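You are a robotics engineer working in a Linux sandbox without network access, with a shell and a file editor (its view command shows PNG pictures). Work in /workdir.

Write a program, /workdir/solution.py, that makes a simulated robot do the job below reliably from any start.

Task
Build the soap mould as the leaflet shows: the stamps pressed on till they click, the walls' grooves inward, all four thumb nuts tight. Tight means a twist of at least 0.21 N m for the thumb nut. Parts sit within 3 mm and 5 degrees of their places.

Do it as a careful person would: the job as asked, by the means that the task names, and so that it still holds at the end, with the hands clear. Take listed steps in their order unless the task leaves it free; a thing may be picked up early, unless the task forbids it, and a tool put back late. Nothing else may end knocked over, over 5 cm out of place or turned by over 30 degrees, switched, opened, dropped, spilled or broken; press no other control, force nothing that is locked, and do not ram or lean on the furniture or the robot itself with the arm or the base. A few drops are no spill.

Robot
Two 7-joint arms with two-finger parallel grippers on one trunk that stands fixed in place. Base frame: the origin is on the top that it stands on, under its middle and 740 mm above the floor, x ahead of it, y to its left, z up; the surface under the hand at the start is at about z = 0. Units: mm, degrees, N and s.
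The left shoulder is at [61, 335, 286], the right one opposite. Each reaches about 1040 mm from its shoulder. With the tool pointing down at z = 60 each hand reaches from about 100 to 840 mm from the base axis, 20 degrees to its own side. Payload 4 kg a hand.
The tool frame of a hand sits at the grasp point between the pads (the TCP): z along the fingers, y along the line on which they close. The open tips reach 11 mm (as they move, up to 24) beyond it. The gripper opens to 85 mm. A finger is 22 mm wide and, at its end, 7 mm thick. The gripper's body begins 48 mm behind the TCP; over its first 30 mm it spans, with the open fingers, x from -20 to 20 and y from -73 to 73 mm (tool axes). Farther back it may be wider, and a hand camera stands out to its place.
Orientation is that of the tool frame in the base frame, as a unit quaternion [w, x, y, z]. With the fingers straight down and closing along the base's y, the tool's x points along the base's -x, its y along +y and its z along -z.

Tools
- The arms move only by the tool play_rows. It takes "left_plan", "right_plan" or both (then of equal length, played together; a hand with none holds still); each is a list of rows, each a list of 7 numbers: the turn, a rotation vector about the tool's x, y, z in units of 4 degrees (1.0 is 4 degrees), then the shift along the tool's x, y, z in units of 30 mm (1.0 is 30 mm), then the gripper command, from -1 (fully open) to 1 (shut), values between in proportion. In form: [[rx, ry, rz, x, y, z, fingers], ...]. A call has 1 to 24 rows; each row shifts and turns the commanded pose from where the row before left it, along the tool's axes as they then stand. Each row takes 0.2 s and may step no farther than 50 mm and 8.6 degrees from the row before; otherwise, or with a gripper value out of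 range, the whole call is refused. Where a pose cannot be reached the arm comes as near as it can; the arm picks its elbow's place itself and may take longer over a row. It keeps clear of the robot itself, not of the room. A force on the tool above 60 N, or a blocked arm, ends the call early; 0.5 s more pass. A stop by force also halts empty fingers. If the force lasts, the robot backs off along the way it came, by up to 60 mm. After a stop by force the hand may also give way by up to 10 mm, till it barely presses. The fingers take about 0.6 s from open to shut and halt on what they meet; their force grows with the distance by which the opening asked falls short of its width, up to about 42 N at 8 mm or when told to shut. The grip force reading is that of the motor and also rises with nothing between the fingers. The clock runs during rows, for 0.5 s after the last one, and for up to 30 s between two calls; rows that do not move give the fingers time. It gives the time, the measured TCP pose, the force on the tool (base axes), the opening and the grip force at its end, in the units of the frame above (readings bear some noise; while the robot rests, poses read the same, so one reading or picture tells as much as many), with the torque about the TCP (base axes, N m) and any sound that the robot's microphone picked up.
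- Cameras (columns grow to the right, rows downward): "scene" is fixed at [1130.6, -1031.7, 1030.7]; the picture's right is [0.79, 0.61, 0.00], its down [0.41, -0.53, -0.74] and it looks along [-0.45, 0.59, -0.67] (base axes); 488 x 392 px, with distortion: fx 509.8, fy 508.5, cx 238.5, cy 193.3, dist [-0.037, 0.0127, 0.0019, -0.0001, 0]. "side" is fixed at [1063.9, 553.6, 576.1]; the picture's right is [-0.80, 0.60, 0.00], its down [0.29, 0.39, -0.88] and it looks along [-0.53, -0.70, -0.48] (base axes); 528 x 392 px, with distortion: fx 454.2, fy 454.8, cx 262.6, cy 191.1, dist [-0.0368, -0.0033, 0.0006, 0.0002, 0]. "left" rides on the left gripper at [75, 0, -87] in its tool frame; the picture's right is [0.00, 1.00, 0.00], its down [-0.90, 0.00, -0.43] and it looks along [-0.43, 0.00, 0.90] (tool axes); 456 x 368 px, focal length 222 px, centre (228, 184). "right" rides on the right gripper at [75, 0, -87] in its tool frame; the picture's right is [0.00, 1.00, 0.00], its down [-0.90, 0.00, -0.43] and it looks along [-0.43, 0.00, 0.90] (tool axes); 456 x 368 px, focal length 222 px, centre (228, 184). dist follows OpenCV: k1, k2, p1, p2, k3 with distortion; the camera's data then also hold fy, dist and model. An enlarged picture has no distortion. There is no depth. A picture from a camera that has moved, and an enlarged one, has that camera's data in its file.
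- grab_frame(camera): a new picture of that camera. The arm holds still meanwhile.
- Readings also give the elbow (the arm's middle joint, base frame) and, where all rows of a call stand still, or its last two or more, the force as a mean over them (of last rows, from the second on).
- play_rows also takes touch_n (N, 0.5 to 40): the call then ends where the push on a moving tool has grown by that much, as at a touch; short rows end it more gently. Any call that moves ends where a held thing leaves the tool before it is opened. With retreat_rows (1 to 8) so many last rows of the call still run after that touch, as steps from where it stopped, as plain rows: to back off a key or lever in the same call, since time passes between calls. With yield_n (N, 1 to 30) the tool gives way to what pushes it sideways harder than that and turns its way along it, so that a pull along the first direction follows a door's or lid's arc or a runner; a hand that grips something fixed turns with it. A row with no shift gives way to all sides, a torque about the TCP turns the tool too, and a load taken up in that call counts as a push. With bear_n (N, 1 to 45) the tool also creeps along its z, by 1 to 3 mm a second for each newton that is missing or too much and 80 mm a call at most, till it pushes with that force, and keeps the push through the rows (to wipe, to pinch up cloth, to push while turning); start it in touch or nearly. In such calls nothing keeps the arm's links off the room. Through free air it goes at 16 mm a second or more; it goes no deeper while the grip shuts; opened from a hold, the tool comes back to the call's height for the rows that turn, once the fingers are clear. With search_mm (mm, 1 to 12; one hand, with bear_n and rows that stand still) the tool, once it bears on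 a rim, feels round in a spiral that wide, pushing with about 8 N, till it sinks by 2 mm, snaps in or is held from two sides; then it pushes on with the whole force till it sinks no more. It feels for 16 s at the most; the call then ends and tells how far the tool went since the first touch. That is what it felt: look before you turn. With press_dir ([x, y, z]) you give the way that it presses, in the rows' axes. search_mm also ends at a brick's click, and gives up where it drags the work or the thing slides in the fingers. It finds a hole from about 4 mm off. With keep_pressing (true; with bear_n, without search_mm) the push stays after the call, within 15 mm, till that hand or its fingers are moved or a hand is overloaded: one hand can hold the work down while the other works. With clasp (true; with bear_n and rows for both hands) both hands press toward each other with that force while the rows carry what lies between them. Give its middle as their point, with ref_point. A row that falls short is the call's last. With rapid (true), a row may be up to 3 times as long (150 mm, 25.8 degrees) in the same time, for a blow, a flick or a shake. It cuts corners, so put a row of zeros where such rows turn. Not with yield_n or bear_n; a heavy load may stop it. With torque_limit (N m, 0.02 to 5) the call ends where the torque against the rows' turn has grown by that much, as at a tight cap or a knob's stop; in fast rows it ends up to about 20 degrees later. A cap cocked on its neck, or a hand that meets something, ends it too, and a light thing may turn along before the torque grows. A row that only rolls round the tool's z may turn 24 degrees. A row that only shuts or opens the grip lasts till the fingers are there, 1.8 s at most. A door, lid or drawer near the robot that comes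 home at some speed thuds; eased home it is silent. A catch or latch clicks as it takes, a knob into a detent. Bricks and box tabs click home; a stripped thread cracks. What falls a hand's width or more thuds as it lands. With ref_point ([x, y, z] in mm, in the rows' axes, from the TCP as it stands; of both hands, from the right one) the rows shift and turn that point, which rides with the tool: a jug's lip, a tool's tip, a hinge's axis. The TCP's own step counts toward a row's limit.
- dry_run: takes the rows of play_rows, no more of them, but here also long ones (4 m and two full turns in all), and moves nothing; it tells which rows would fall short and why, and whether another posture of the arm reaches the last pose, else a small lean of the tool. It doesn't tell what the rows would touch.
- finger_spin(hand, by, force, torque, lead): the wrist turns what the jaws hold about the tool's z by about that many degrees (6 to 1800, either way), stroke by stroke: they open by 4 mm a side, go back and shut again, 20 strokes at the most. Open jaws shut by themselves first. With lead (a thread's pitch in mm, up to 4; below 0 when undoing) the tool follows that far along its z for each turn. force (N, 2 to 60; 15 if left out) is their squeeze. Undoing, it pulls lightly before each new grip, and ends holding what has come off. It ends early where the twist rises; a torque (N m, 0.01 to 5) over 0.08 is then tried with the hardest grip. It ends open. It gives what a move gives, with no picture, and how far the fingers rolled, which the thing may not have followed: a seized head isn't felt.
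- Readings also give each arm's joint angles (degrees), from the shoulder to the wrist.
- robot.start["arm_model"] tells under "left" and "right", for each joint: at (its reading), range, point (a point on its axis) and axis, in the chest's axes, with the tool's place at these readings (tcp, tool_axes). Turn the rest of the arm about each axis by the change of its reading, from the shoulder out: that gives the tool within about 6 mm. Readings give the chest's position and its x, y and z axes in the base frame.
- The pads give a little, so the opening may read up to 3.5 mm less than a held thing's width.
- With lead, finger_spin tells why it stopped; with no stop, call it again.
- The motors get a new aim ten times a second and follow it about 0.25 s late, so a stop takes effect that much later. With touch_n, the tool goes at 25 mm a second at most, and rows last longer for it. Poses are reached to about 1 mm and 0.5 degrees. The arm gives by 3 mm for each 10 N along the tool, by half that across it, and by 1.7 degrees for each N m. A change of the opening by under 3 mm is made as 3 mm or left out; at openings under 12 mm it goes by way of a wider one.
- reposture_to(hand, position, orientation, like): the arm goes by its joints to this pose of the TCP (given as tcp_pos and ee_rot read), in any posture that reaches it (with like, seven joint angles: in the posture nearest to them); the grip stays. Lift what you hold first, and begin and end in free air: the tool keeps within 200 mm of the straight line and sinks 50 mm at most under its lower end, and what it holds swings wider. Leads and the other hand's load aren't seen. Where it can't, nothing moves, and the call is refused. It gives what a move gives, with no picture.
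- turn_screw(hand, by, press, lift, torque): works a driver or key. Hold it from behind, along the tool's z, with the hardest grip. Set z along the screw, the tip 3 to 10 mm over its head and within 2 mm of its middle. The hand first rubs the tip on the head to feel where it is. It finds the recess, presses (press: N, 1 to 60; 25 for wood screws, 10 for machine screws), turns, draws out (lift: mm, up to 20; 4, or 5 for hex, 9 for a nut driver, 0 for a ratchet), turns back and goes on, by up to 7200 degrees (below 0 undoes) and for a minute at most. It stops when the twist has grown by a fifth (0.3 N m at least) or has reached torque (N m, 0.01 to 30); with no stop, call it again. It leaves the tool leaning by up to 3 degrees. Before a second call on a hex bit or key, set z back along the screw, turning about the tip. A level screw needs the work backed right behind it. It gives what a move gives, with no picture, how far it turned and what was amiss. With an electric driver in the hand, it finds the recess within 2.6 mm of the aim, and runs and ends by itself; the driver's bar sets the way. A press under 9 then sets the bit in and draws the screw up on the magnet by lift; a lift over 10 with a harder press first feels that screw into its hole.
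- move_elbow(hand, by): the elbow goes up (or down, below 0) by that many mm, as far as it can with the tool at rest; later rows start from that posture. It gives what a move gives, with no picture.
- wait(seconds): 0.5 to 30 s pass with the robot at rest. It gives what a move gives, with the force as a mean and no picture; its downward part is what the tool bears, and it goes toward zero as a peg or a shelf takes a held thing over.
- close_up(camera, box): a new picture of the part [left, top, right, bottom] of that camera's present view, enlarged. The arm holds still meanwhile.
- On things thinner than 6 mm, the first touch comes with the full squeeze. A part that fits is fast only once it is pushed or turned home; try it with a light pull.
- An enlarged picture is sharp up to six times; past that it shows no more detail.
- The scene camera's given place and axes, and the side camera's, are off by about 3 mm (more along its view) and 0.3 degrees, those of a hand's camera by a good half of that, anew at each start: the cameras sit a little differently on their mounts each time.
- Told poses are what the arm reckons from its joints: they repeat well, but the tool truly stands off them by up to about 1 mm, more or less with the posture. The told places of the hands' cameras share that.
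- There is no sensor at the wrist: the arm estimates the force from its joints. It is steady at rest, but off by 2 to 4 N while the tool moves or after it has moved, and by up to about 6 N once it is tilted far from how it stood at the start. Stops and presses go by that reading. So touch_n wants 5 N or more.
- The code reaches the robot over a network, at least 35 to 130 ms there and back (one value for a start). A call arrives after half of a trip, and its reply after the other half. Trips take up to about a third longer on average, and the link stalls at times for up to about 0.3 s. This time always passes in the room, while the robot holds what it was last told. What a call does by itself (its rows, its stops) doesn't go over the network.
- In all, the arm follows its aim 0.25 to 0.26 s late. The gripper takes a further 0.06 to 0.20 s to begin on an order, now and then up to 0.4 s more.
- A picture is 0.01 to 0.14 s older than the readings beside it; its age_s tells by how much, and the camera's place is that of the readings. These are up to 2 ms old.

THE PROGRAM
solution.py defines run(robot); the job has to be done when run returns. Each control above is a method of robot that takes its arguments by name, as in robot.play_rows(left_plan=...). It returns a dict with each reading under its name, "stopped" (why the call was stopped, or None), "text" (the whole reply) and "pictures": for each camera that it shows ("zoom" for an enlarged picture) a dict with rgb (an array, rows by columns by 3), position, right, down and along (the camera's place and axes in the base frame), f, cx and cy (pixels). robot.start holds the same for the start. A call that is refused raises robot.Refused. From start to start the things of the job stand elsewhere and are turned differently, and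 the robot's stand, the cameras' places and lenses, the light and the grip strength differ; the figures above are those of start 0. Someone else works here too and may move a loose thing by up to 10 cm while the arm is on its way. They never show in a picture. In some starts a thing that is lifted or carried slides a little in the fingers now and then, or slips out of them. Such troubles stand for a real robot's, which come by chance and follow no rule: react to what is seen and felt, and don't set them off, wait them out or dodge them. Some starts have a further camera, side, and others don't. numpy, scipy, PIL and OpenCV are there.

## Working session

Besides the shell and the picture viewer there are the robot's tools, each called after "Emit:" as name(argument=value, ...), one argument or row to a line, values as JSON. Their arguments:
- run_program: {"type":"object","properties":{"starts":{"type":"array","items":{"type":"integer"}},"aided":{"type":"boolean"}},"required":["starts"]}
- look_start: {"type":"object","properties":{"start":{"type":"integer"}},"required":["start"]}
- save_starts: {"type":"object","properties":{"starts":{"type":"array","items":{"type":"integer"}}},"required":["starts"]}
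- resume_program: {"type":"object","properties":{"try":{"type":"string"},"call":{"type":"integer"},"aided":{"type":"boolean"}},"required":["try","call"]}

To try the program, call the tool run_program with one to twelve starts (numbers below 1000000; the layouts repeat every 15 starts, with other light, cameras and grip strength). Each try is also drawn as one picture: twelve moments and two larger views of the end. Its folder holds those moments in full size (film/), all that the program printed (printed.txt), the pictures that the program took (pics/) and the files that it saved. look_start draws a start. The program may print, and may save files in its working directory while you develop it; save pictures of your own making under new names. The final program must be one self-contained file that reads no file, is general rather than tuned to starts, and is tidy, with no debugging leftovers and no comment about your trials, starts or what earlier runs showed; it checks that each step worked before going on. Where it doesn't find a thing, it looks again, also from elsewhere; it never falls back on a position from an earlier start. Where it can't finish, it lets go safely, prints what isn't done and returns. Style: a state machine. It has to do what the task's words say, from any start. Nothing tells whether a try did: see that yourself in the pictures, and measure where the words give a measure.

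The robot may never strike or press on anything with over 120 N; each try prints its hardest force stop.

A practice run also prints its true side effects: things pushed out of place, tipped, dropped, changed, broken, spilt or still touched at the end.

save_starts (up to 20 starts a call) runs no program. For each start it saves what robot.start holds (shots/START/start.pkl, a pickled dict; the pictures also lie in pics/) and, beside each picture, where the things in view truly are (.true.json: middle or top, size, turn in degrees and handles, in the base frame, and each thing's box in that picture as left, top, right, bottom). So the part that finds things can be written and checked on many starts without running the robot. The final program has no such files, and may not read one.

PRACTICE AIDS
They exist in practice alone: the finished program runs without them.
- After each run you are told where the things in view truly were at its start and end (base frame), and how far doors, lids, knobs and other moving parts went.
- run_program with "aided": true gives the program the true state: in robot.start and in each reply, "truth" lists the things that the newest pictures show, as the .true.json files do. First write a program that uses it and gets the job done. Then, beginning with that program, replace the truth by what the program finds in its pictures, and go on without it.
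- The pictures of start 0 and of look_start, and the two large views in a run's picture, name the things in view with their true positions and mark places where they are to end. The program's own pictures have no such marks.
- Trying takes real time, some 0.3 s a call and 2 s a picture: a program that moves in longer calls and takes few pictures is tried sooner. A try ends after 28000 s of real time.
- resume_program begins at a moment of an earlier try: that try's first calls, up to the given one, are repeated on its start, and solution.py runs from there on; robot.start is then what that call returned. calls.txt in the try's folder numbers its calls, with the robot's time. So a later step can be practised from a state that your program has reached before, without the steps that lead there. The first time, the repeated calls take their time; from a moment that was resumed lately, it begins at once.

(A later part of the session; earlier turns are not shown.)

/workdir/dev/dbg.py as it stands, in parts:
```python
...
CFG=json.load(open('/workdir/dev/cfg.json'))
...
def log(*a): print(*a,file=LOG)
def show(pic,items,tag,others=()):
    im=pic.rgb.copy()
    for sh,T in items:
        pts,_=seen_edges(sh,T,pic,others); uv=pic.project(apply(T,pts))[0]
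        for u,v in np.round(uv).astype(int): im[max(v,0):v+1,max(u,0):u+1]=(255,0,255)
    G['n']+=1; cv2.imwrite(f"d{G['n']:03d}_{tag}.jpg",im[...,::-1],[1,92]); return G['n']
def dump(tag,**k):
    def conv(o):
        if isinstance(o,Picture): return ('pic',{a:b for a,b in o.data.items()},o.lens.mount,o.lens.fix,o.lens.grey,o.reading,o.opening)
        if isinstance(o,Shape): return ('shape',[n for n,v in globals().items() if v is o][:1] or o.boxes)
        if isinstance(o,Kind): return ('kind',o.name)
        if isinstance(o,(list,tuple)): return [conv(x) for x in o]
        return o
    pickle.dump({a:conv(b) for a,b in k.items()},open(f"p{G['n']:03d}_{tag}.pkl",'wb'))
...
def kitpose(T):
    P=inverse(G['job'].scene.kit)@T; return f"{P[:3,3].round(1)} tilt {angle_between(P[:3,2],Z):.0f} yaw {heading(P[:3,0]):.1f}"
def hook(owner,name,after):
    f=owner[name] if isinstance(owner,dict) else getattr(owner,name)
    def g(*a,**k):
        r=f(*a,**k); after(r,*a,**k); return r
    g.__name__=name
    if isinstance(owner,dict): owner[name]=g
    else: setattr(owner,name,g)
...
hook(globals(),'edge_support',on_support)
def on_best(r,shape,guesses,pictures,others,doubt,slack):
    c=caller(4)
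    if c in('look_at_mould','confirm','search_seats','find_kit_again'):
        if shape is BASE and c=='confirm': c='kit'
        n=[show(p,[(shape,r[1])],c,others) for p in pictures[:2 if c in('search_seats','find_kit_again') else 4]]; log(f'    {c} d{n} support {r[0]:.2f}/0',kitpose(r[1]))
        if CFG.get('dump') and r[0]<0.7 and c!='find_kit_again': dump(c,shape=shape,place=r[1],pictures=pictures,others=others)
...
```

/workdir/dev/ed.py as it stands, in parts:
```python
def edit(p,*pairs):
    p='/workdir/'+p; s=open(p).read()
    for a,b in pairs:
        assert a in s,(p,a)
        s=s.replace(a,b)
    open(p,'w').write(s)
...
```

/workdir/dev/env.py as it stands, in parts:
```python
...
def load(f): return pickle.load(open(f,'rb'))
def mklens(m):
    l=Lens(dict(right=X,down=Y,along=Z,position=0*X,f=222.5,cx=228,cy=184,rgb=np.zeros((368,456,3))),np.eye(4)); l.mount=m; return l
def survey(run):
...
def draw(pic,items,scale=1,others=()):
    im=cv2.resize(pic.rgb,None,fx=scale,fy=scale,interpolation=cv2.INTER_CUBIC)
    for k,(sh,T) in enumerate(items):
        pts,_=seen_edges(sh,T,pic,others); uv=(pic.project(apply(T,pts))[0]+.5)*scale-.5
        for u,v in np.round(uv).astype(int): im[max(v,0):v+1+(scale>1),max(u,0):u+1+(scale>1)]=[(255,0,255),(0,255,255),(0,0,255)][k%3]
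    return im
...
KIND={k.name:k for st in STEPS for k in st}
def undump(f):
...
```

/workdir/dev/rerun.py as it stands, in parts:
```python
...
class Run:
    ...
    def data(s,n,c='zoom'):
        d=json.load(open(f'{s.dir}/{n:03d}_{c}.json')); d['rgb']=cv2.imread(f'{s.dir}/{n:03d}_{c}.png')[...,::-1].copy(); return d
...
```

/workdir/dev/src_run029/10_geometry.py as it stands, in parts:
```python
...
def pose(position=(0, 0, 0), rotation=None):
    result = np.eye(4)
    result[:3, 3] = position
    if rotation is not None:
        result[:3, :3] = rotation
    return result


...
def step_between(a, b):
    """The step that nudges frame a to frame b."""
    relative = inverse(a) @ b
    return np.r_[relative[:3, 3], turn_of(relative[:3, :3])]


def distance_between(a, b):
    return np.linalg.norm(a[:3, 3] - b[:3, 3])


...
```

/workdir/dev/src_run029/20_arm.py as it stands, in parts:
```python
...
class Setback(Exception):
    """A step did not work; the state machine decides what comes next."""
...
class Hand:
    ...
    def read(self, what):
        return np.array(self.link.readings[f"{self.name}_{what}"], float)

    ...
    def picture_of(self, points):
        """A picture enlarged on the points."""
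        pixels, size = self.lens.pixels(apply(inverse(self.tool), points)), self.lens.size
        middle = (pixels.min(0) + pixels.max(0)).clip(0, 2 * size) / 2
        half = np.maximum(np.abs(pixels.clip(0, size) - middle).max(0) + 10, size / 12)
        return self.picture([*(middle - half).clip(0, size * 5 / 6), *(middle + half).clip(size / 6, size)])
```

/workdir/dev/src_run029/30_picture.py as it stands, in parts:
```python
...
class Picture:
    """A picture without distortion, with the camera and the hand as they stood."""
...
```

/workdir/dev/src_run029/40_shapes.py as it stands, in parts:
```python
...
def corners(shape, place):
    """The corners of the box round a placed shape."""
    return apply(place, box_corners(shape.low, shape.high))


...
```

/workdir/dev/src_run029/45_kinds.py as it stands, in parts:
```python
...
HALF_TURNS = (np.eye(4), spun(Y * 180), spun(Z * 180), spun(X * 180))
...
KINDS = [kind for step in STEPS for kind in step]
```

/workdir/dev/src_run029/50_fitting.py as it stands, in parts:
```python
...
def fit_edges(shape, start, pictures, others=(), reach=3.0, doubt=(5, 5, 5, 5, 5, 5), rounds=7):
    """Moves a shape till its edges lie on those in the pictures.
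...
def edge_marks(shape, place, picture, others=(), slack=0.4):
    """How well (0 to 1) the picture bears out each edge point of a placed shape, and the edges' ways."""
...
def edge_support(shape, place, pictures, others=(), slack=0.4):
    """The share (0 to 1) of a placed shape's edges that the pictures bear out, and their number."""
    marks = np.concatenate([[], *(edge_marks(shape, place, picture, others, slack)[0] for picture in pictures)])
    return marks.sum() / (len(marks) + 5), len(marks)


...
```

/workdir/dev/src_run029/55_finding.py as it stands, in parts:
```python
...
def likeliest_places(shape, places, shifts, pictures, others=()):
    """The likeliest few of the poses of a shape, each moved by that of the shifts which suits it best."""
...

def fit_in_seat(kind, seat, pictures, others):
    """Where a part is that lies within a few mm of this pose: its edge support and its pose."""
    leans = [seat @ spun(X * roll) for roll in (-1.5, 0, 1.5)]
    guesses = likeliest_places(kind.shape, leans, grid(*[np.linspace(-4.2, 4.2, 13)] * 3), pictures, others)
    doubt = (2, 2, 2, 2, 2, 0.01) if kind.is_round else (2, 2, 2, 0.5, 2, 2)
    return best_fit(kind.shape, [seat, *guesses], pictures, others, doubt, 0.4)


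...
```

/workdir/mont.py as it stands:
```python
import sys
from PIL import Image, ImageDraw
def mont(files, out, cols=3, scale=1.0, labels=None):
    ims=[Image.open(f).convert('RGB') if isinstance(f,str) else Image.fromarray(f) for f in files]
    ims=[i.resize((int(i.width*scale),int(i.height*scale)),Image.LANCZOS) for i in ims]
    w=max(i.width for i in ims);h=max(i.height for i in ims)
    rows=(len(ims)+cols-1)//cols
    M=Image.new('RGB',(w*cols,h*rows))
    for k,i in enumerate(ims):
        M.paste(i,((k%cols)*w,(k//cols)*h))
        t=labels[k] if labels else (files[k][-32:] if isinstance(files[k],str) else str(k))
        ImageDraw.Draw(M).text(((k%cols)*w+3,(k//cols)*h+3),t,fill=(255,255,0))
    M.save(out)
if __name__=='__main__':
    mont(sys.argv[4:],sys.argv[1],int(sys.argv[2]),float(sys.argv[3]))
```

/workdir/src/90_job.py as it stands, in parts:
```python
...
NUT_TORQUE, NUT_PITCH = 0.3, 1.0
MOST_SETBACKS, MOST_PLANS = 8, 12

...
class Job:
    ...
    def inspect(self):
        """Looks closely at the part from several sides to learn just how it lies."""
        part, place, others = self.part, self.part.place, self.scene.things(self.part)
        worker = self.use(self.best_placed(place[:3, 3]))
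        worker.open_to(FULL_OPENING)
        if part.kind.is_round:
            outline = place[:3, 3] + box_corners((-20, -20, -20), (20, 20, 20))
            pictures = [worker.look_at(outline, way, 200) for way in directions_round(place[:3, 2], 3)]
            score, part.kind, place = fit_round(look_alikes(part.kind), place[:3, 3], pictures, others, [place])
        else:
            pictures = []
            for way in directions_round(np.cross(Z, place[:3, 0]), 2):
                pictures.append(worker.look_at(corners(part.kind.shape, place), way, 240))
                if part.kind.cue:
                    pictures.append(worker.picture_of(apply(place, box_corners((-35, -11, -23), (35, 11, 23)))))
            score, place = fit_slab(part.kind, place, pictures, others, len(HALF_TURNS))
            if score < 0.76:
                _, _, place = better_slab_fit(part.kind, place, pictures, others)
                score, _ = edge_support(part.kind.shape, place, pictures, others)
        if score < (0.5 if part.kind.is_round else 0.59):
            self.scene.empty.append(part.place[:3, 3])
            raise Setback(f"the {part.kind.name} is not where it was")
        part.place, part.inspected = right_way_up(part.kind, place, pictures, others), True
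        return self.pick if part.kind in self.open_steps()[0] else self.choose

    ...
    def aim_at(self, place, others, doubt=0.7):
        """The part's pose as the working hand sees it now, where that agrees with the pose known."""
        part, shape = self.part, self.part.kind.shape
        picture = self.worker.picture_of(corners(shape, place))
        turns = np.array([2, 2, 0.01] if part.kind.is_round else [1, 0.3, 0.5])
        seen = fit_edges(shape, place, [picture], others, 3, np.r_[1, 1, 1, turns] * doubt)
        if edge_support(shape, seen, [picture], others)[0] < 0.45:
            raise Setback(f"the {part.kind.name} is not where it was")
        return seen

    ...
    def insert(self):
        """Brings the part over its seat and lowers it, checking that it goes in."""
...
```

```bash
cd /workdir && R=runs/029_start118; cat dev/rerun.py; sed -n 412,430p $R/calls.txt | tr '\n' ';'; ls $R/pics | wc -l; grep -c close_up <(head -420 $R/calls.txt); grep -c close_up <(head -429 $R/calls.txt); ls $R/pics | sed -n 1,12p | tr '\n' ' '; grep -n "cue" src/40_shapes.py src/45_kinds.py; grep -n "def chamfer" -A12 src/40_shapes.py; grep -n "CUE" -A3 src/40_shapes.py; grep -n "^\[39[0-9]\|^\[40[0-9]" -A2 $R/log.txt | cut -c1-150
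```

```text
"""pictures of a clean run, calibrated"""
exec(open('/workdir/dev/env.py').read())
import json
class Run:
    def __init__(s,run):
        s.dir=f'/workdir/runs/{run}/pics'; st=load(f"/workdir/shots/{int(run.split('start')[1])%15}/start.pkl")
        s.ns=sorted(int(f.split('/')[-1].split('_')[0]) for f in glob.glob(s.dir+'/*_zoom.png')); s.lens={}
        for h in('left','right'):
            w,x,y,z=st[h+'_ee_rot']; s.lens[h]=Lens(st['pictures'][h],pose(st[h+'_tcp_pos'],Rotation.from_quat([x,y,z,w]).as_matrix()))
        fs=[i for i,n in enumerate(s.ns[:20]) if s.data(n)['f']>900]
        kit=find_base([s.pic(n,'right') for n in s.ns[fs[0]-5:fs[0]-3]]); ps=[s.pic(n,'right') for n in s.ns[:fs[0]-3]]
        kit=max((kit,kit@spun(Z*180)),key=lambda m:edge_support(MAT,m,ps,slack=4)[0]); ks=[]
        for h,i in(('right',fs[0]),('left',fs[2])):
            ps=[s.pic(n,h) for n in s.ns[i-3:i+2]]; ks.append(calibrate(s.lens[h],kit,ps[:3],ps[3:])); measure_grey(s.lens[h],ks[-1],ps[:3])
        s.mat=mean_pose(ks)
    def data(s,n,c='zoom'):
        d=json.load(open(f'{s.dir}/{n:03d}_{c}.json')); d['rgb']=cv2.imread(f'{s.dir}/{n:03d}_{c}.png')[...,::-1].copy(); return d
    def pic(s,n,h,opening=85.2):
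        d=s.data(n); return Picture(d,s.lens[h],camera_pose(d)@inverse(s.lens[h].mount),opening)
412 736.3 s close_up;413 742.5 s play_rows;414 744.2 s play_rows;415 744.3 s close_up;416 745.6 s play_rows;417 749.4 s play_rows;418 749.5 s close_up;419 749.5 s close_up;420 753.3 s play_rows;421 753.4 s close_up;422 759.6 s play_rows;423 761.4 s play_rows;424 761.4 s close_up;425 762.7 s play_rows;426 767.5 s play_rows;427 767.6 s close_up;428 767.7 s close_up;429 772.5 s play_rows;430 772.5 s close_up;788
147
151
000_left.json 000_left.png 000_right.json 000_right.png 000_scene.json 000_scene.png 000_side.json 000_side.png 008_zoom.json 008_zoom.png 010_zoom.json 010_zoom.png src/45_kinds.py:15:    twins: the turns that leave it the same. cue: the small marks that tell which way is up, where
src/45_kinds.py:26:    cue: Shape = None
src/45_kinds.py:47:              cue=flares_of(LONG_WALL)),
src/45_kinds.py:50:              cue=flares_of(SHORT_WALL)),
182:[393 t699 r1920 c136] carry long wall right
183-      held d112 0.76 0.1  
184:[394 t699 r1921 c136] hand_over long wall right
185-    meet grasp [-4.  -0.  27.3] from 0 w21 c0 ('[  0. 130. 200.] tilt 56 yaw 5.9', array([38.51, 55.84]))
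186-      held d113 0.74 0.2  
--
188:[402 t717 r1959 c137] carry long wall right
189-      held d115 0.75 0.1  
190:[403 t717 r1960 c138] hand_over long wall right
191-    meet grasp [ 4.   0.  27.3] from 0 w21 c0 ('[  -0. -130.  200.] tilt 36 yaw 15.3', array([57.02, 35.77]))
192-      held d116 0.76 0.1  
```

```bash
cd /workdir && R=runs/029_start118; sed -n 176,182p $R/log.txt | cut -c1-150; grep -n "def flares_of" -A16 src/*.py | cut -d- -f3-; python3 mont.py v/a.png 3 1.2 $R/pics/419_zoom.png $R/pics/428_zoom.png $R/pics/418_zoom.png $R/d108_insp.jpg $R/d110_insp.jpg $R/pics/565_zoom.png; ls $R/p12[03]*
```

```text
    confirm d[105, 106] support 0.80/0 [-86.6  -0.4  53.8] tilt 0 yaw -89.8
[380 t678 r1882 c134] inspect long wall right
    inspect d[107, 108, 109, 110] long wall 0.80 [  42.3 -445.3    8.5] tilt 89 yaw 178.4
[387 t686 r1897 c135] pick long wall right
    pick ('right', 'grasp [ 44. -19.   0.] from 90 w45 c25', 'open', np.float64(61.0), 'lean', 1)
    aim_at d[111] support 0.72/139 [  41.8 -444.9    9.5] tilt 90 yaw 178.4
[393 t699 r1920 c136] carry long wall right
src/40_shapes.py:145:def flares_of(wall):
    """The edges that the flares of its grooves make on a wall's top."""
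    lines = [((x, low[1] + 1.7, wall.high[2]), (x, high[1] - 0.7, wall.high[2])) for low, high in wall.boxes[1:]
             for x in (low[0] + GROOVE_FLARE, high[0] - GROOVE_FLARE) if abs(x) < wall.high[0] - 5]
    return Shape(wall.boxes, lines=lines, spacing=0.5)


def divider_shape(half_length, notches, side):
    """A divider with notches in its upper (side 1) or lower (side -1) half."""
    cuts = [-half_length] + [m + s * SLOT / 2 for m in notches for s in (-1, 1)] + [half_length]
    spine = ((-half_length, -2, min(0, -21 * side)), (half_length, 2, max(0, -21 * side)))
    boxes, lines = [spine], [line for line in box_lines(*spine) if line[0][2] or line[1][2]]
    for left, right in zip(cuts[::2], cuts[1::2]):
        tooth = ((left, -2, min(-side, 21 * side)), (right, 2, max(-side, 21 * side)))
        boxes.append(tooth)
        lines += [line for line in box_lines(*tooth) if max(abs(line[0][2]), abs(line[1][2])) > 1]
    return Shape(boxes, lines=lines)
runs/029_start118/p120_aim_at.pkl
runs/029_start118/p123_aim_at.pklTraceback (most recent call last):
  File "/workdir/mont.py", line 15, in <module>
    mont(sys.argv[4:],sys.argv[1],int(sys.argv[2]),float(sys.argv[3]))
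    ~~~~^^^^^^^^^^^^^^^^^^^^^^^^^^^^^^^^^^^^^^^^^^^^^^^^^^^^^^^^^^^^^^
  File "/workdir/mont.py", line 4, in mont
    ims=[Image.open(f).convert('RGB') if isinstance(f,str) else Image.fromarray(f) for f in files]
         ~~~~~~~~~~^^^
    fp = builtins.open(filename, "rb")
FileNotFoundError: [Errno 2] No such file or directory: 'runs/029_start118/pics/419_zoom.png'
```

View /workdir/v/a.png

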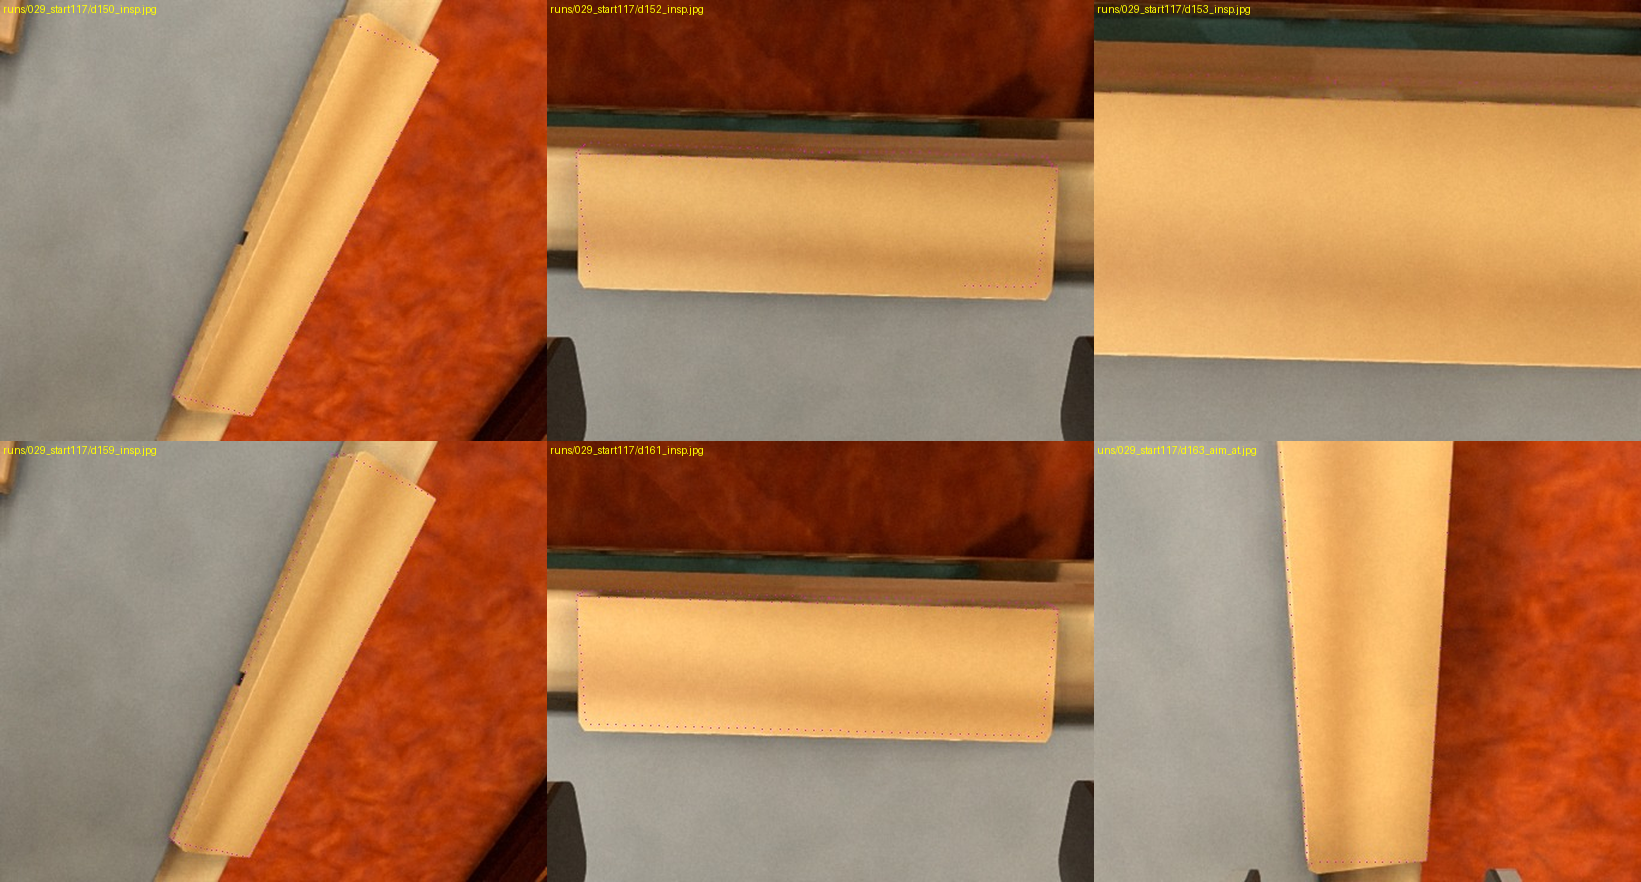

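```bash
cd /workdir && cat > dev/cue.py <<'EOF'
exec(open('/workdir/dev/env.py').read())
import re
def cue_cases(pattern):
    """(run, kind, place, aim picture, cue picture, others, flipped) for each hand-over look at a cue"""
    for lg in sorted(glob.glob(pattern)):
        L=open(lg).read().split('\n'); R=lg[:-8]; js=None
        for i,l in enumerate(L):
            m=re.search(r'\] hand_over (\w+ \w+)',l)
            if not m or not KIND[m.group(1)].cue: continue
            blk=list(itertools.takewhile(lambda s:not s.startswith('['),L[i+1:])); aims=[re.search(r'aim_at d\[(\d+)',b) for b in blk if 'aim_at' in b]
            if not aims: continue
            try: d=undump(f'{R}/p{int(aims[0].group(1)):03d}_aim_at.pkl')
            except FileNotFoundError: continue
            p=d['pictures'][0]
            if js is None: js=[(f,json.load(open(f))) for f in sorted(glob.glob(R+'/pics/*_zoom.json'),key=lambda f:int(f.split('/')[-1].split('_')[0]))]
            k=[n for n,(f,j) in enumerate(js) if np.allclose(j['position'],p.data['position'],atol=0.02) and abs(j['f']-p.data['f'])<0.1 and abs(j['cx']-p.data['cx'])<.1]
            if not k: continue
            f,j=js[k[0]+1]; j=dict(j,rgb=cv2.imread(f[:-4]+'png')[...,::-1].copy())
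            if not np.allclose(j['position'],p.data['position'],atol=1): continue
            yield R[14:],KIND[m.group(1)],d['place'],p,Picture(j,p.lens,p.reading,p.opening),[tuple(x) for x in d['others']],len(aims)==1
if __name__=='__main__':
    ims=[]
    for run,k,T,p,q,oth,fl in cue_cases(sys.argv[1]):
        if k.is_round: continue
        ms=[edge_marks(k.cue,o,q,oth,0.5)[0] for o in (T,T@pose(Z*(k.shape.low+k.shape.high))@HALF_TURNS[1])]
        T2=fit_edges(k.shape,T,[q],oth,3,(3,3,3,3,2,2)); m2=edge_marks(k.cue,T2,q,oth,0.5)[0]
        print(run,k.name,'FLIP' if fl else 'keep',[(len(m),round(m.mean(),2) if len(m) else 0) for m in ms],round(edge_support(k.shape,T,[q],oth)[0],2),'refit',round(m2.mean(),2),round(edge_support(k.shape,T2,[q],oth)[0],2),step_between(T,T2).round(1))
        ims.append(draw(q,[(k.shape,T),(k.cue,T)],3,oth))
    w=max(i.shape[1] for i in ims); cv2.imwrite('/workdir/v/a.png',np.vstack([np.pad(i,((0,0),(0,w-i.shape[1]),(0,0))) for i in ims[:2]+ims[-1:]])[...,::-1]) if ims[0].shape[1]>ims[0].shape[0] else cv2.imwrite('/workdir/v/a.png',np.hstack([np.pad(i,((0,1104-i.shape[0]),(0,0),(0,0))) for i in ims[:2]+ims[-1:]])[...,::-1])
EOF
timeout 300 python3 -u dev/cue.py '/workdir/runs/029_start118/log.txt' | sed 's/np.float64//g'
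```

```text
029_start118 long wall FLIP [(56, (0.0)), (0, 0)] 0.74 refit 0.23 0.73 [ 2.2  0.1  0.5  0.  -0.4  0. ]
029_start118 long wall FLIP [(56, (0.12)), (0, 0)] 0.79 refit 0.16 0.81 [ 0.3 -0.1  0.7 -0.1  0.6  0.1]
029_start118 long wall FLIP [(56, (0.0)), (0, 0)] 0.72 refit 0.25 0.72 [ 2.2 -0.   0.3  0.1 -0.2  0. ]
029_start118 long wall FLIP [(56, (0.12)), (0, 0)] 0.79 refit 0.1 0.8 [ 0.2  0.   0.3 -0.   0.2  0. ]
029_start118 long wall FLIP [(56, (0.0)), (0, 0)] 0.73 refit 0.23 0.71 [ 2.1  0.1  0.4  0.1 -0.8  0. ]
029_start118 long wall FLIP [(56, (0.13)), (0, 0)] 0.79 refit 0.1 0.78 [ 0.2 -0.   0.  -0.  -0.1  0. ]
029_start118 long wall FLIP [(56, (0.0)), (0, 0)] 0.75 refit 0.2 0.73 [ 2.3  0.1  0.6  0.1 -0.6  0. ]
029_start118 long wall FLIP [(56, (0.09)), (0, 0)] 0.79 refit 0.09 0.78 [ 0.1  0.1 -0.1  0.1 -0.2  0. ]
029_start118 long wall FLIP [(56, (0.0)), (0, 0)] 0.67 refit 0.24 0.71 [ 2.4  0.3  0.2  0.5 -0.6  0.1]
029_start118 long wall FLIP [(56, (0.12)), (0, 0)] 0.78 refit 0.21 0.79 [-0.2  0.2 -0.3  0.3 -0.6 -0. ]
029_start118 long wall FLIP [(56, (0.0)), (0, 0)] 0.71 refit 0.23 0.71 [ 2.6  0.   0.5  0.1 -0.6  0. ]
029_start118 long wall FLIP [(56, (0.14)), (0, 0)] 0.79 refit 0.26 0.77 [-0.1  0.1 -0.4  0.4 -0.9  0. ]
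029_start118 long wall keep [(49, (0.8)), (0, 0)] 0.89 refit 0.82 0.89 [-0.1  0.  -0.1 -0.   0.3  0. ]
```

View /workdir/v/a.png

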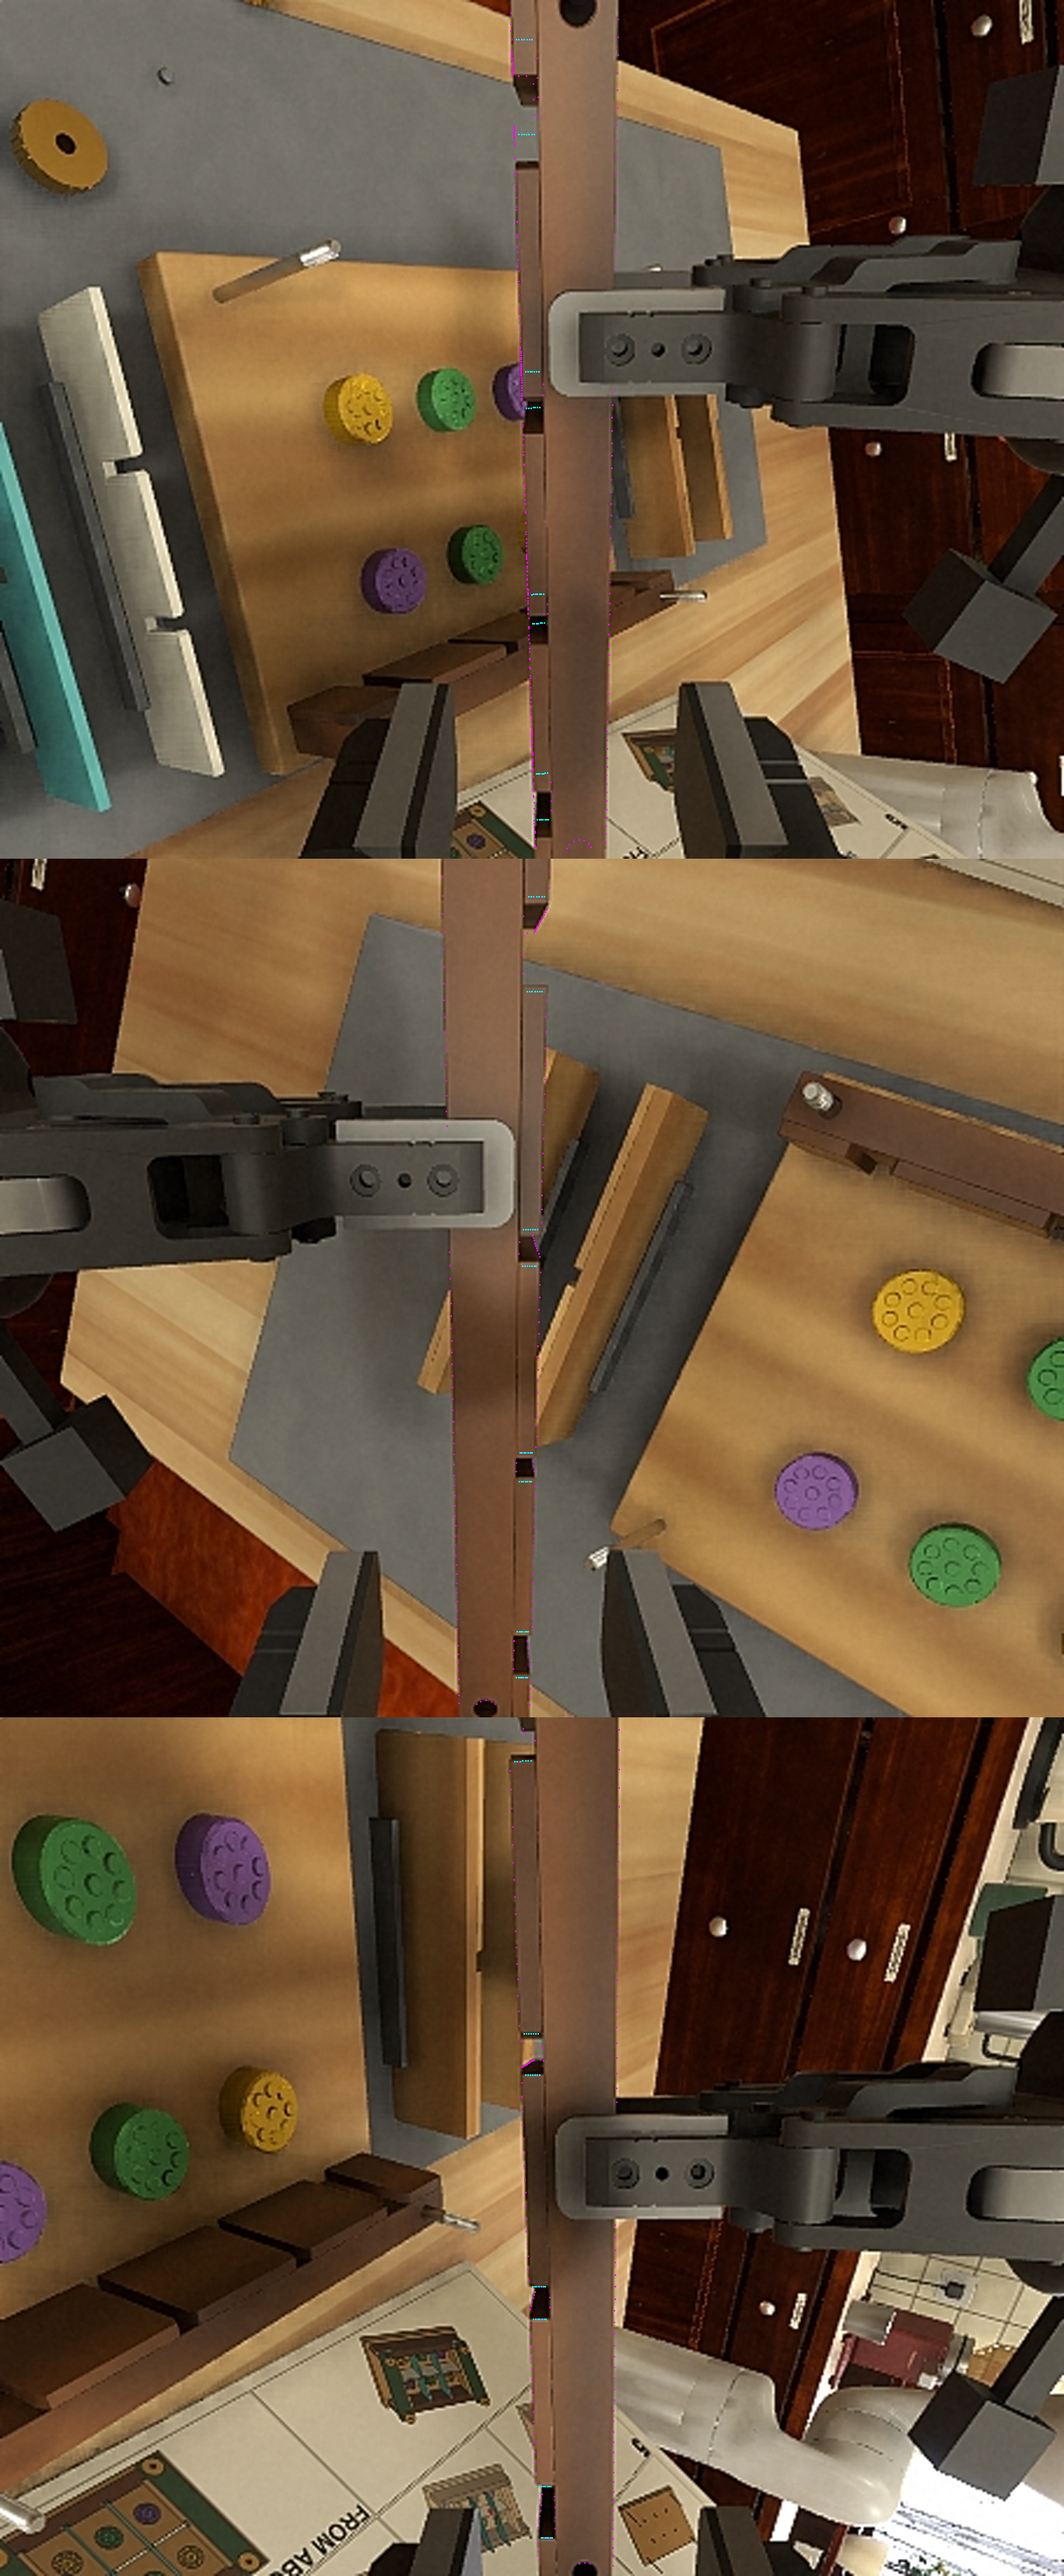

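```bash
cd /workdir && sed -n '/^def fit_between_pads/,$p' src/55_finding.py; grep -n "def even_weights" -A8 src/55_finding.py; cat > /tmp/c5.py <<'EOF'
__name__='x'
exec(open('/workdir/dev/cue.py').read())
for run,k,T,p,q,oth,fl in cue_cases('/workdir/runs/02[4-9]_start*/log.txt'):
    if k.is_round: continue
    g=likeliest_places(k.shape,[T],np.outer(np.arange(-9,9.1,0.5),T[:3,0]),[p],oth)[0]
    T2=fit_edges(k.shape,g,[p],oth,3,np.r_[1,1,1,1,.3,.5]*1.5)
    print(run,k.name,'FLIP' if fl else 'keep',*[f'{edge_marks(k.cue,t,q,oth,0.5)[0].mean():.2f}/{edge_support(k.shape,t,[p],oth)[0]:.2f}' for t in (T,T2)],step_between(T,T2)[:3].round(1))
EOF
timeout 500 python3 -u /tmp/c5.py
```

```text
def fit_between_pads(kind, guess, picture, doubt):
    """Fits a held part, which the pads leave free only to slide along them and to turn about their line of closing."""
    picture.jaw_margin = -2.5
    closing = np.abs(picture.tool[:3, 1] @ guess[:3, :3]).round()
    return fit_edges(kind.shape, guess, [picture], (), 1.5, np.r_[1 - closing, closing] * doubt + 0.01)


def fit_held(kind, expected, picture):
    """Where a held part is, even if it has slipped: its edge support and its pose."""
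    def fit(guess):
        place = fit_between_pads(kind, guess, picture, (2, 2, 2, 3, 3, 3))
        marks, ways = edge_marks(kind.shape, place, picture, (), 0.5)
        return 0.4 + (marks - 0.4) @ even_weights(ways), place

    near = fit(expected)
    guesses = likeliest_places(kind.shape, *slips(expected, picture.tool, picture.opening, 1.5, 0.7), [picture])
    far = max(map(fit, guesses), key=lambda entry: entry[0])
    return far if far[0] > near[0] + (0.05 if kind.is_round else 0.12) else near


def fit_from_side(kind, expected, tool, opening, picture):
    """Where a slab is that the hand in the picture holds: its edge support and its pose."""
    hand = [(gripper_shape(round(opening)), tool)]
    closing = np.abs(tool[:3, 1] @ expected[:3, :3]).round()
    guesses = likeliest_places(kind.shape, *slips(expected, tool, opening, 1.0, 1.2), [picture], hand)
    return best_fit(kind.shape, guesses, [picture], hand, np.r_[3 - 2.5 * closing, 0.3 + 3 * closing], 0.6)


def edge_shift(shape, before, after, picture):
    """How far, in mm across the view, the edges of a shape move at most between two poses."""
    points, tangents = seen_edges(shape, before, picture, ())
    pixels, normals, scale, _ = edge_geometry(points, tangents, before, picture)
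    return np.abs(((picture.project(apply(after, points))[0] - pixels) * normals).sum(1) / scale).max(initial=0)
404:def even_weights(ways):
405-    """Weights for edge points by the length that they show.
406-
407-    The few edges that run across the picture count as much as all those that run down it.
408-    """
409-    lengths = np.linalg.norm(ways, axis=1)
410-    lengths /= lengths.max(initial=1e-9)
411-    across = np.abs(ways[:, 0]) > np.abs(ways[:, 1])
412-    return sum(share / (share.sum() + 2) for share in (lengths * across, lengths * ~across)) / 2
024_start61 long wall keep 0.43/0.76 0.40/0.76 [ 0.   0.  -0.2]
024_start68 long wall keep 0.55/0.81 0.54/0.81 [ 0.  -0.2 -0.2]
024_start69 short wall keep 0.99/0.83 0.98/0.84 [-0.  -0.2  0.2]
024_start70 long wall keep 0.89/0.89 0.89/0.89 [-0.  -0.1  0.1]
024_start73 long wall keep 0.37/0.80 0.62/0.89 [ 1.8 -0.5  1.2]
026_start86 long wall keep 0.51/0.78 0.42/0.78 [ 0.3 -0.3 -0.6]
026_start88 long wall keep 0.77/0.82 0.76/0.83 [ 0.1 -0.   0. ]
026_start91 long wall keep 0.47/0.78 0.41/0.77 [-0.2 -0.2 -0.3]
027_start100 long wall keep 0.86/0.88 0.86/0.88 [ 0.  -0.1  0.1]
027_start103 long wall keep 0.73/0.79 0.73/0.79 [-0.1 -0.1  0.1]
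027_start106 long wall keep 0.79/0.88 0.79/0.88 [ 0.1 -0.2  0.2]
027_start98 long wall keep 0.81/0.87 0.80/0.87 [ 0.  -0.  -0.1]
027_start99 short wall keep 0.99/0.84 0.99/0.85 [-0.  -0.1  0.2]
029_start113 long wall keep 0.72/0.88 0.72/0.88 [ 0.  -0.   0.1]
029_start114 short wall keep 0.99/0.81 0.98/0.82 [-0.  -0.   0.2]
029_start115 long wall keep 0.87/0.87 0.87/0.87 [-0.  -0.1  0.1]
029_start117 short wall keep 0.91/0.82 0.91/0.84 [-0.1 -0.1  0.3]
029_start118 long wall FLIP 0.00/0.70 0.90/0.82 [-6.4 -0.1  0.2]
029_start118 long wall FLIP 0.12/0.82 0.16/0.83 [-0.1  0.  -0.2]
029_start118 long wall FLIP 0.00/0.70 0.87/0.83 [-6.4 -0.   0.1]
029_start118 long wall FLIP 0.12/0.84 0.17/0.84 [-0.1  0.  -0.2]
029_start118 long wall FLIP 0.00/0.72 0.85/0.83 [-6.1 -0.   0.2]
029_start118 long wall FLIP 0.13/0.82 0.16/0.83 [-0.1  0.  -0.1]
029_start118 long wall FLIP 0.00/0.71 0.82/0.83 [-5.8 -0.1  0.3]
029_start118 long wall FLIP 0.09/0.84 0.10/0.84 [-0.1  0.  -0.1]
029_start118 long wall FLIP 0.00/0.66 0.86/0.86 [-6.2 -1.1 -0. ]
029_start118 long wall FLIP 0.12/0.81 0.18/0.81 [-0.1  0.1 -0.2]
029_start118 long wall FLIP 0.00/0.64 0.90/0.77 [-6.1 -0.  -0. ]
029_start118 long wall FLIP 0.14/0.84 0.17/0.85 [-0.1  0.  -0.1]
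029_start118 long wall keep 0.80/0.89 0.80/0.88 [-0.1 -0.  -0.2]
```

```bash
cd /workdir && cat > /tmp/e.py <<'EOF'
import sys; sys.path.insert(0,'/workdir')
from dev.ed import *
edit('src/55_finding.py',
('''def fit_in_seat(kind, seat, pictures, others):
''','''def fit_before_grip(kind, place, picture, others, doubt):
    """Where a part is that lies very near this pose, or a slab slid along its length: its edge support and pose."""
    def fit(guess):
        seen = fit_edges(kind.shape, guess, [picture], others, 3, np.r_[1, 1, 1, turns] * doubt)
        return edge_support(kind.shape, seen, [picture], others)[0], seen

    turns = (2, 2, 0.01) if kind.is_round else (1, 0.3, 0.5)
    near = fit(place)
    if kind.is_round:
        return near
    slides = np.outer(np.arange(-9, 9.1, 0.5), place[:3, 0])
    slid = fit(likeliest_places(kind.shape, [near[1]], slides, [picture], others)[0])
    return slid if slid[0] > near[0] + 0.05 else near


def fit_in_seat(kind, seat, pictures, others):
'''))
edit('src/90_job.py',
('''        part, shape = self.part, self.part.kind.shape
        picture = self.worker.picture_of(corners(shape, place))
        turns = np.array([2, 2, 0.01] if part.kind.is_round else [1, 0.3, 0.5])
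        seen = fit_edges(shape, place, [picture], others, 3, np.r_[1, 1, 1, turns] * doubt)
        if edge_support(shape, seen, [picture], others)[0] < 0.45:
            raise Setback(f"the {part.kind.name} is not where it was")
''','''        kind = self.part.kind
        support, seen = fit_before_grip(kind, place, self.worker.picture_of(corners(kind.shape, place)), others, doubt)
        if support < 0.45:
            raise Setback(f"the {kind.name} is not where it was")
'''),
('''        if part.kind.cue:
            seen = right''','''        if part.kind.cue and giver.hold.plans <= MOST_TURN_OVERS:
            seen = right'''),
('MOST_SETBACKS, MOST_PLANS = 8, 12','MOST_SETBACKS, MOST_PLANS, MOST_TURN_OVERS = 8, 12, 2'))
edit('dev/dbg.py',
('''def on_best(r,''','''def on_aim(r,kind,place,p,others,doubt):
    n=[show(p,[(kind.shape,r[1])],'aim_at',others)]; log(f'    aim_at d{n} support {r[0]:.2f}/0',kitpose(r[1]),'moved',round(distance_between(place,r[1]),1))
    if CFG.get('dump'): dump('aim_at',shape=kind.shape,place=r[1],pictures=[p],others=others)
hook(globals(),'fit_before_grip',on_aim)
def on_best(r,'''))
EOF
python3 /tmp/e.py; ./build.sh; awk 'length>120' src/*.py; cat > /tmp/c6.py <<'EOF'
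exec(open('/workdir/dev/env.py').read())
n=0
for f in sorted(glob.glob('/workdir/runs/02[679]_start*/p*_aim_at.pkl')):
    d=undump(f); k=[k for k in KINDS if k.shape is d['shape']][0]
    if k.is_round: continue
    oth=[tuple(x) for x in d['others']]; n+=1
    s0=edge_support(k.shape,d['place'],d['pictures'],oth)[0]; s,T=fit_before_grip(k,d['place'],d['pictures'][0],oth,0.7 if len(oth)>1 else 1.5)
    if abs(step_between(d['place'],T)[0])>0.8: print(f[14:],k.name,len(oth),round(s0,2),round(s,2),step_between(d['place'],T).round(1))
print(n)
EOF
timeout 500 python3 -u /tmp/c6.py
```

```text
029_start118/p114_aim_at.pkl long wall 1 0.7 0.82 [-6.4 -0.1  0.3  0.   0.2 -0. ]
029_start118/p120_aim_at.pkl long wall 1 0.7 0.83 [-6.4 -0.   0.1  0.   0.1 -0. ]
029_start118/p126_aim_at.pkl long wall 1 0.72 0.83 [-6.1 -0.   0.2  0.  -0.1 -0. ]
029_start118/p132_aim_at.pkl long wall 1 0.71 0.83 [-5.8 -0.1  0.4 -0.1  0.1 -0. ]
029_start118/p138_aim_at.pkl long wall 1 0.66 0.8 [-6.2  0.1 -0.2  0.4  0.1  0. ]
029_start118/p144_aim_at.pkl long wall 1 0.64 0.77 [-6.1 -0.   0.   0.   0.1 -0. ]
377
```

```bash
cd /workdir && python3 dev/unused.py; awk 'length>120' src/*.py; cat dev/cfg.json; wc -l src/*.py solution.py; cat build.sh; ls runs | tail -15
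```

```text
unused local likeliest_places score
unused local likeliest_places score
no doc: ['pose', 'slab_grasps', 'call', '__init__', '__init__', '__init__', '__init__', '__init__', 'refined', 'eligible', 'go_to_vantage', 'onward_cost', 'surcharge', 'surcharge', 'surcharge', '__init__']
long: [('round_spots', 35), ('plan_pick', 36), ('solve', 29), ('hand_over', 30)]
{"max_setbacks":14,"dump":1}
    18 src/00_head.py
   132 src/10_geometry.py
   197 src/20_arm.py
   148 src/30_picture.py
   234 src/40_shapes.py
    59 src/45_kinds.py
   130 src/50_fitting.py
   110 src/52_scene.py
   511 src/55_finding.py
    83 src/60_grasps.py
   212 src/70_worker.py
   206 src/80_planning.py
   549 src/90_job.py
  2589 solution.py
  5178 total
#!/bin/bash
cd /workdir; cat src/[0-9]*.py "$@" > solution.py; python3 -m py_compile solution.py
027_start98
027_start99
028_start103
029_start108
029_start109
029_start110
029_start111
029_start112
029_start113
029_start114
029_start115
029_start116
029_start117
029_start118
029_start119
```

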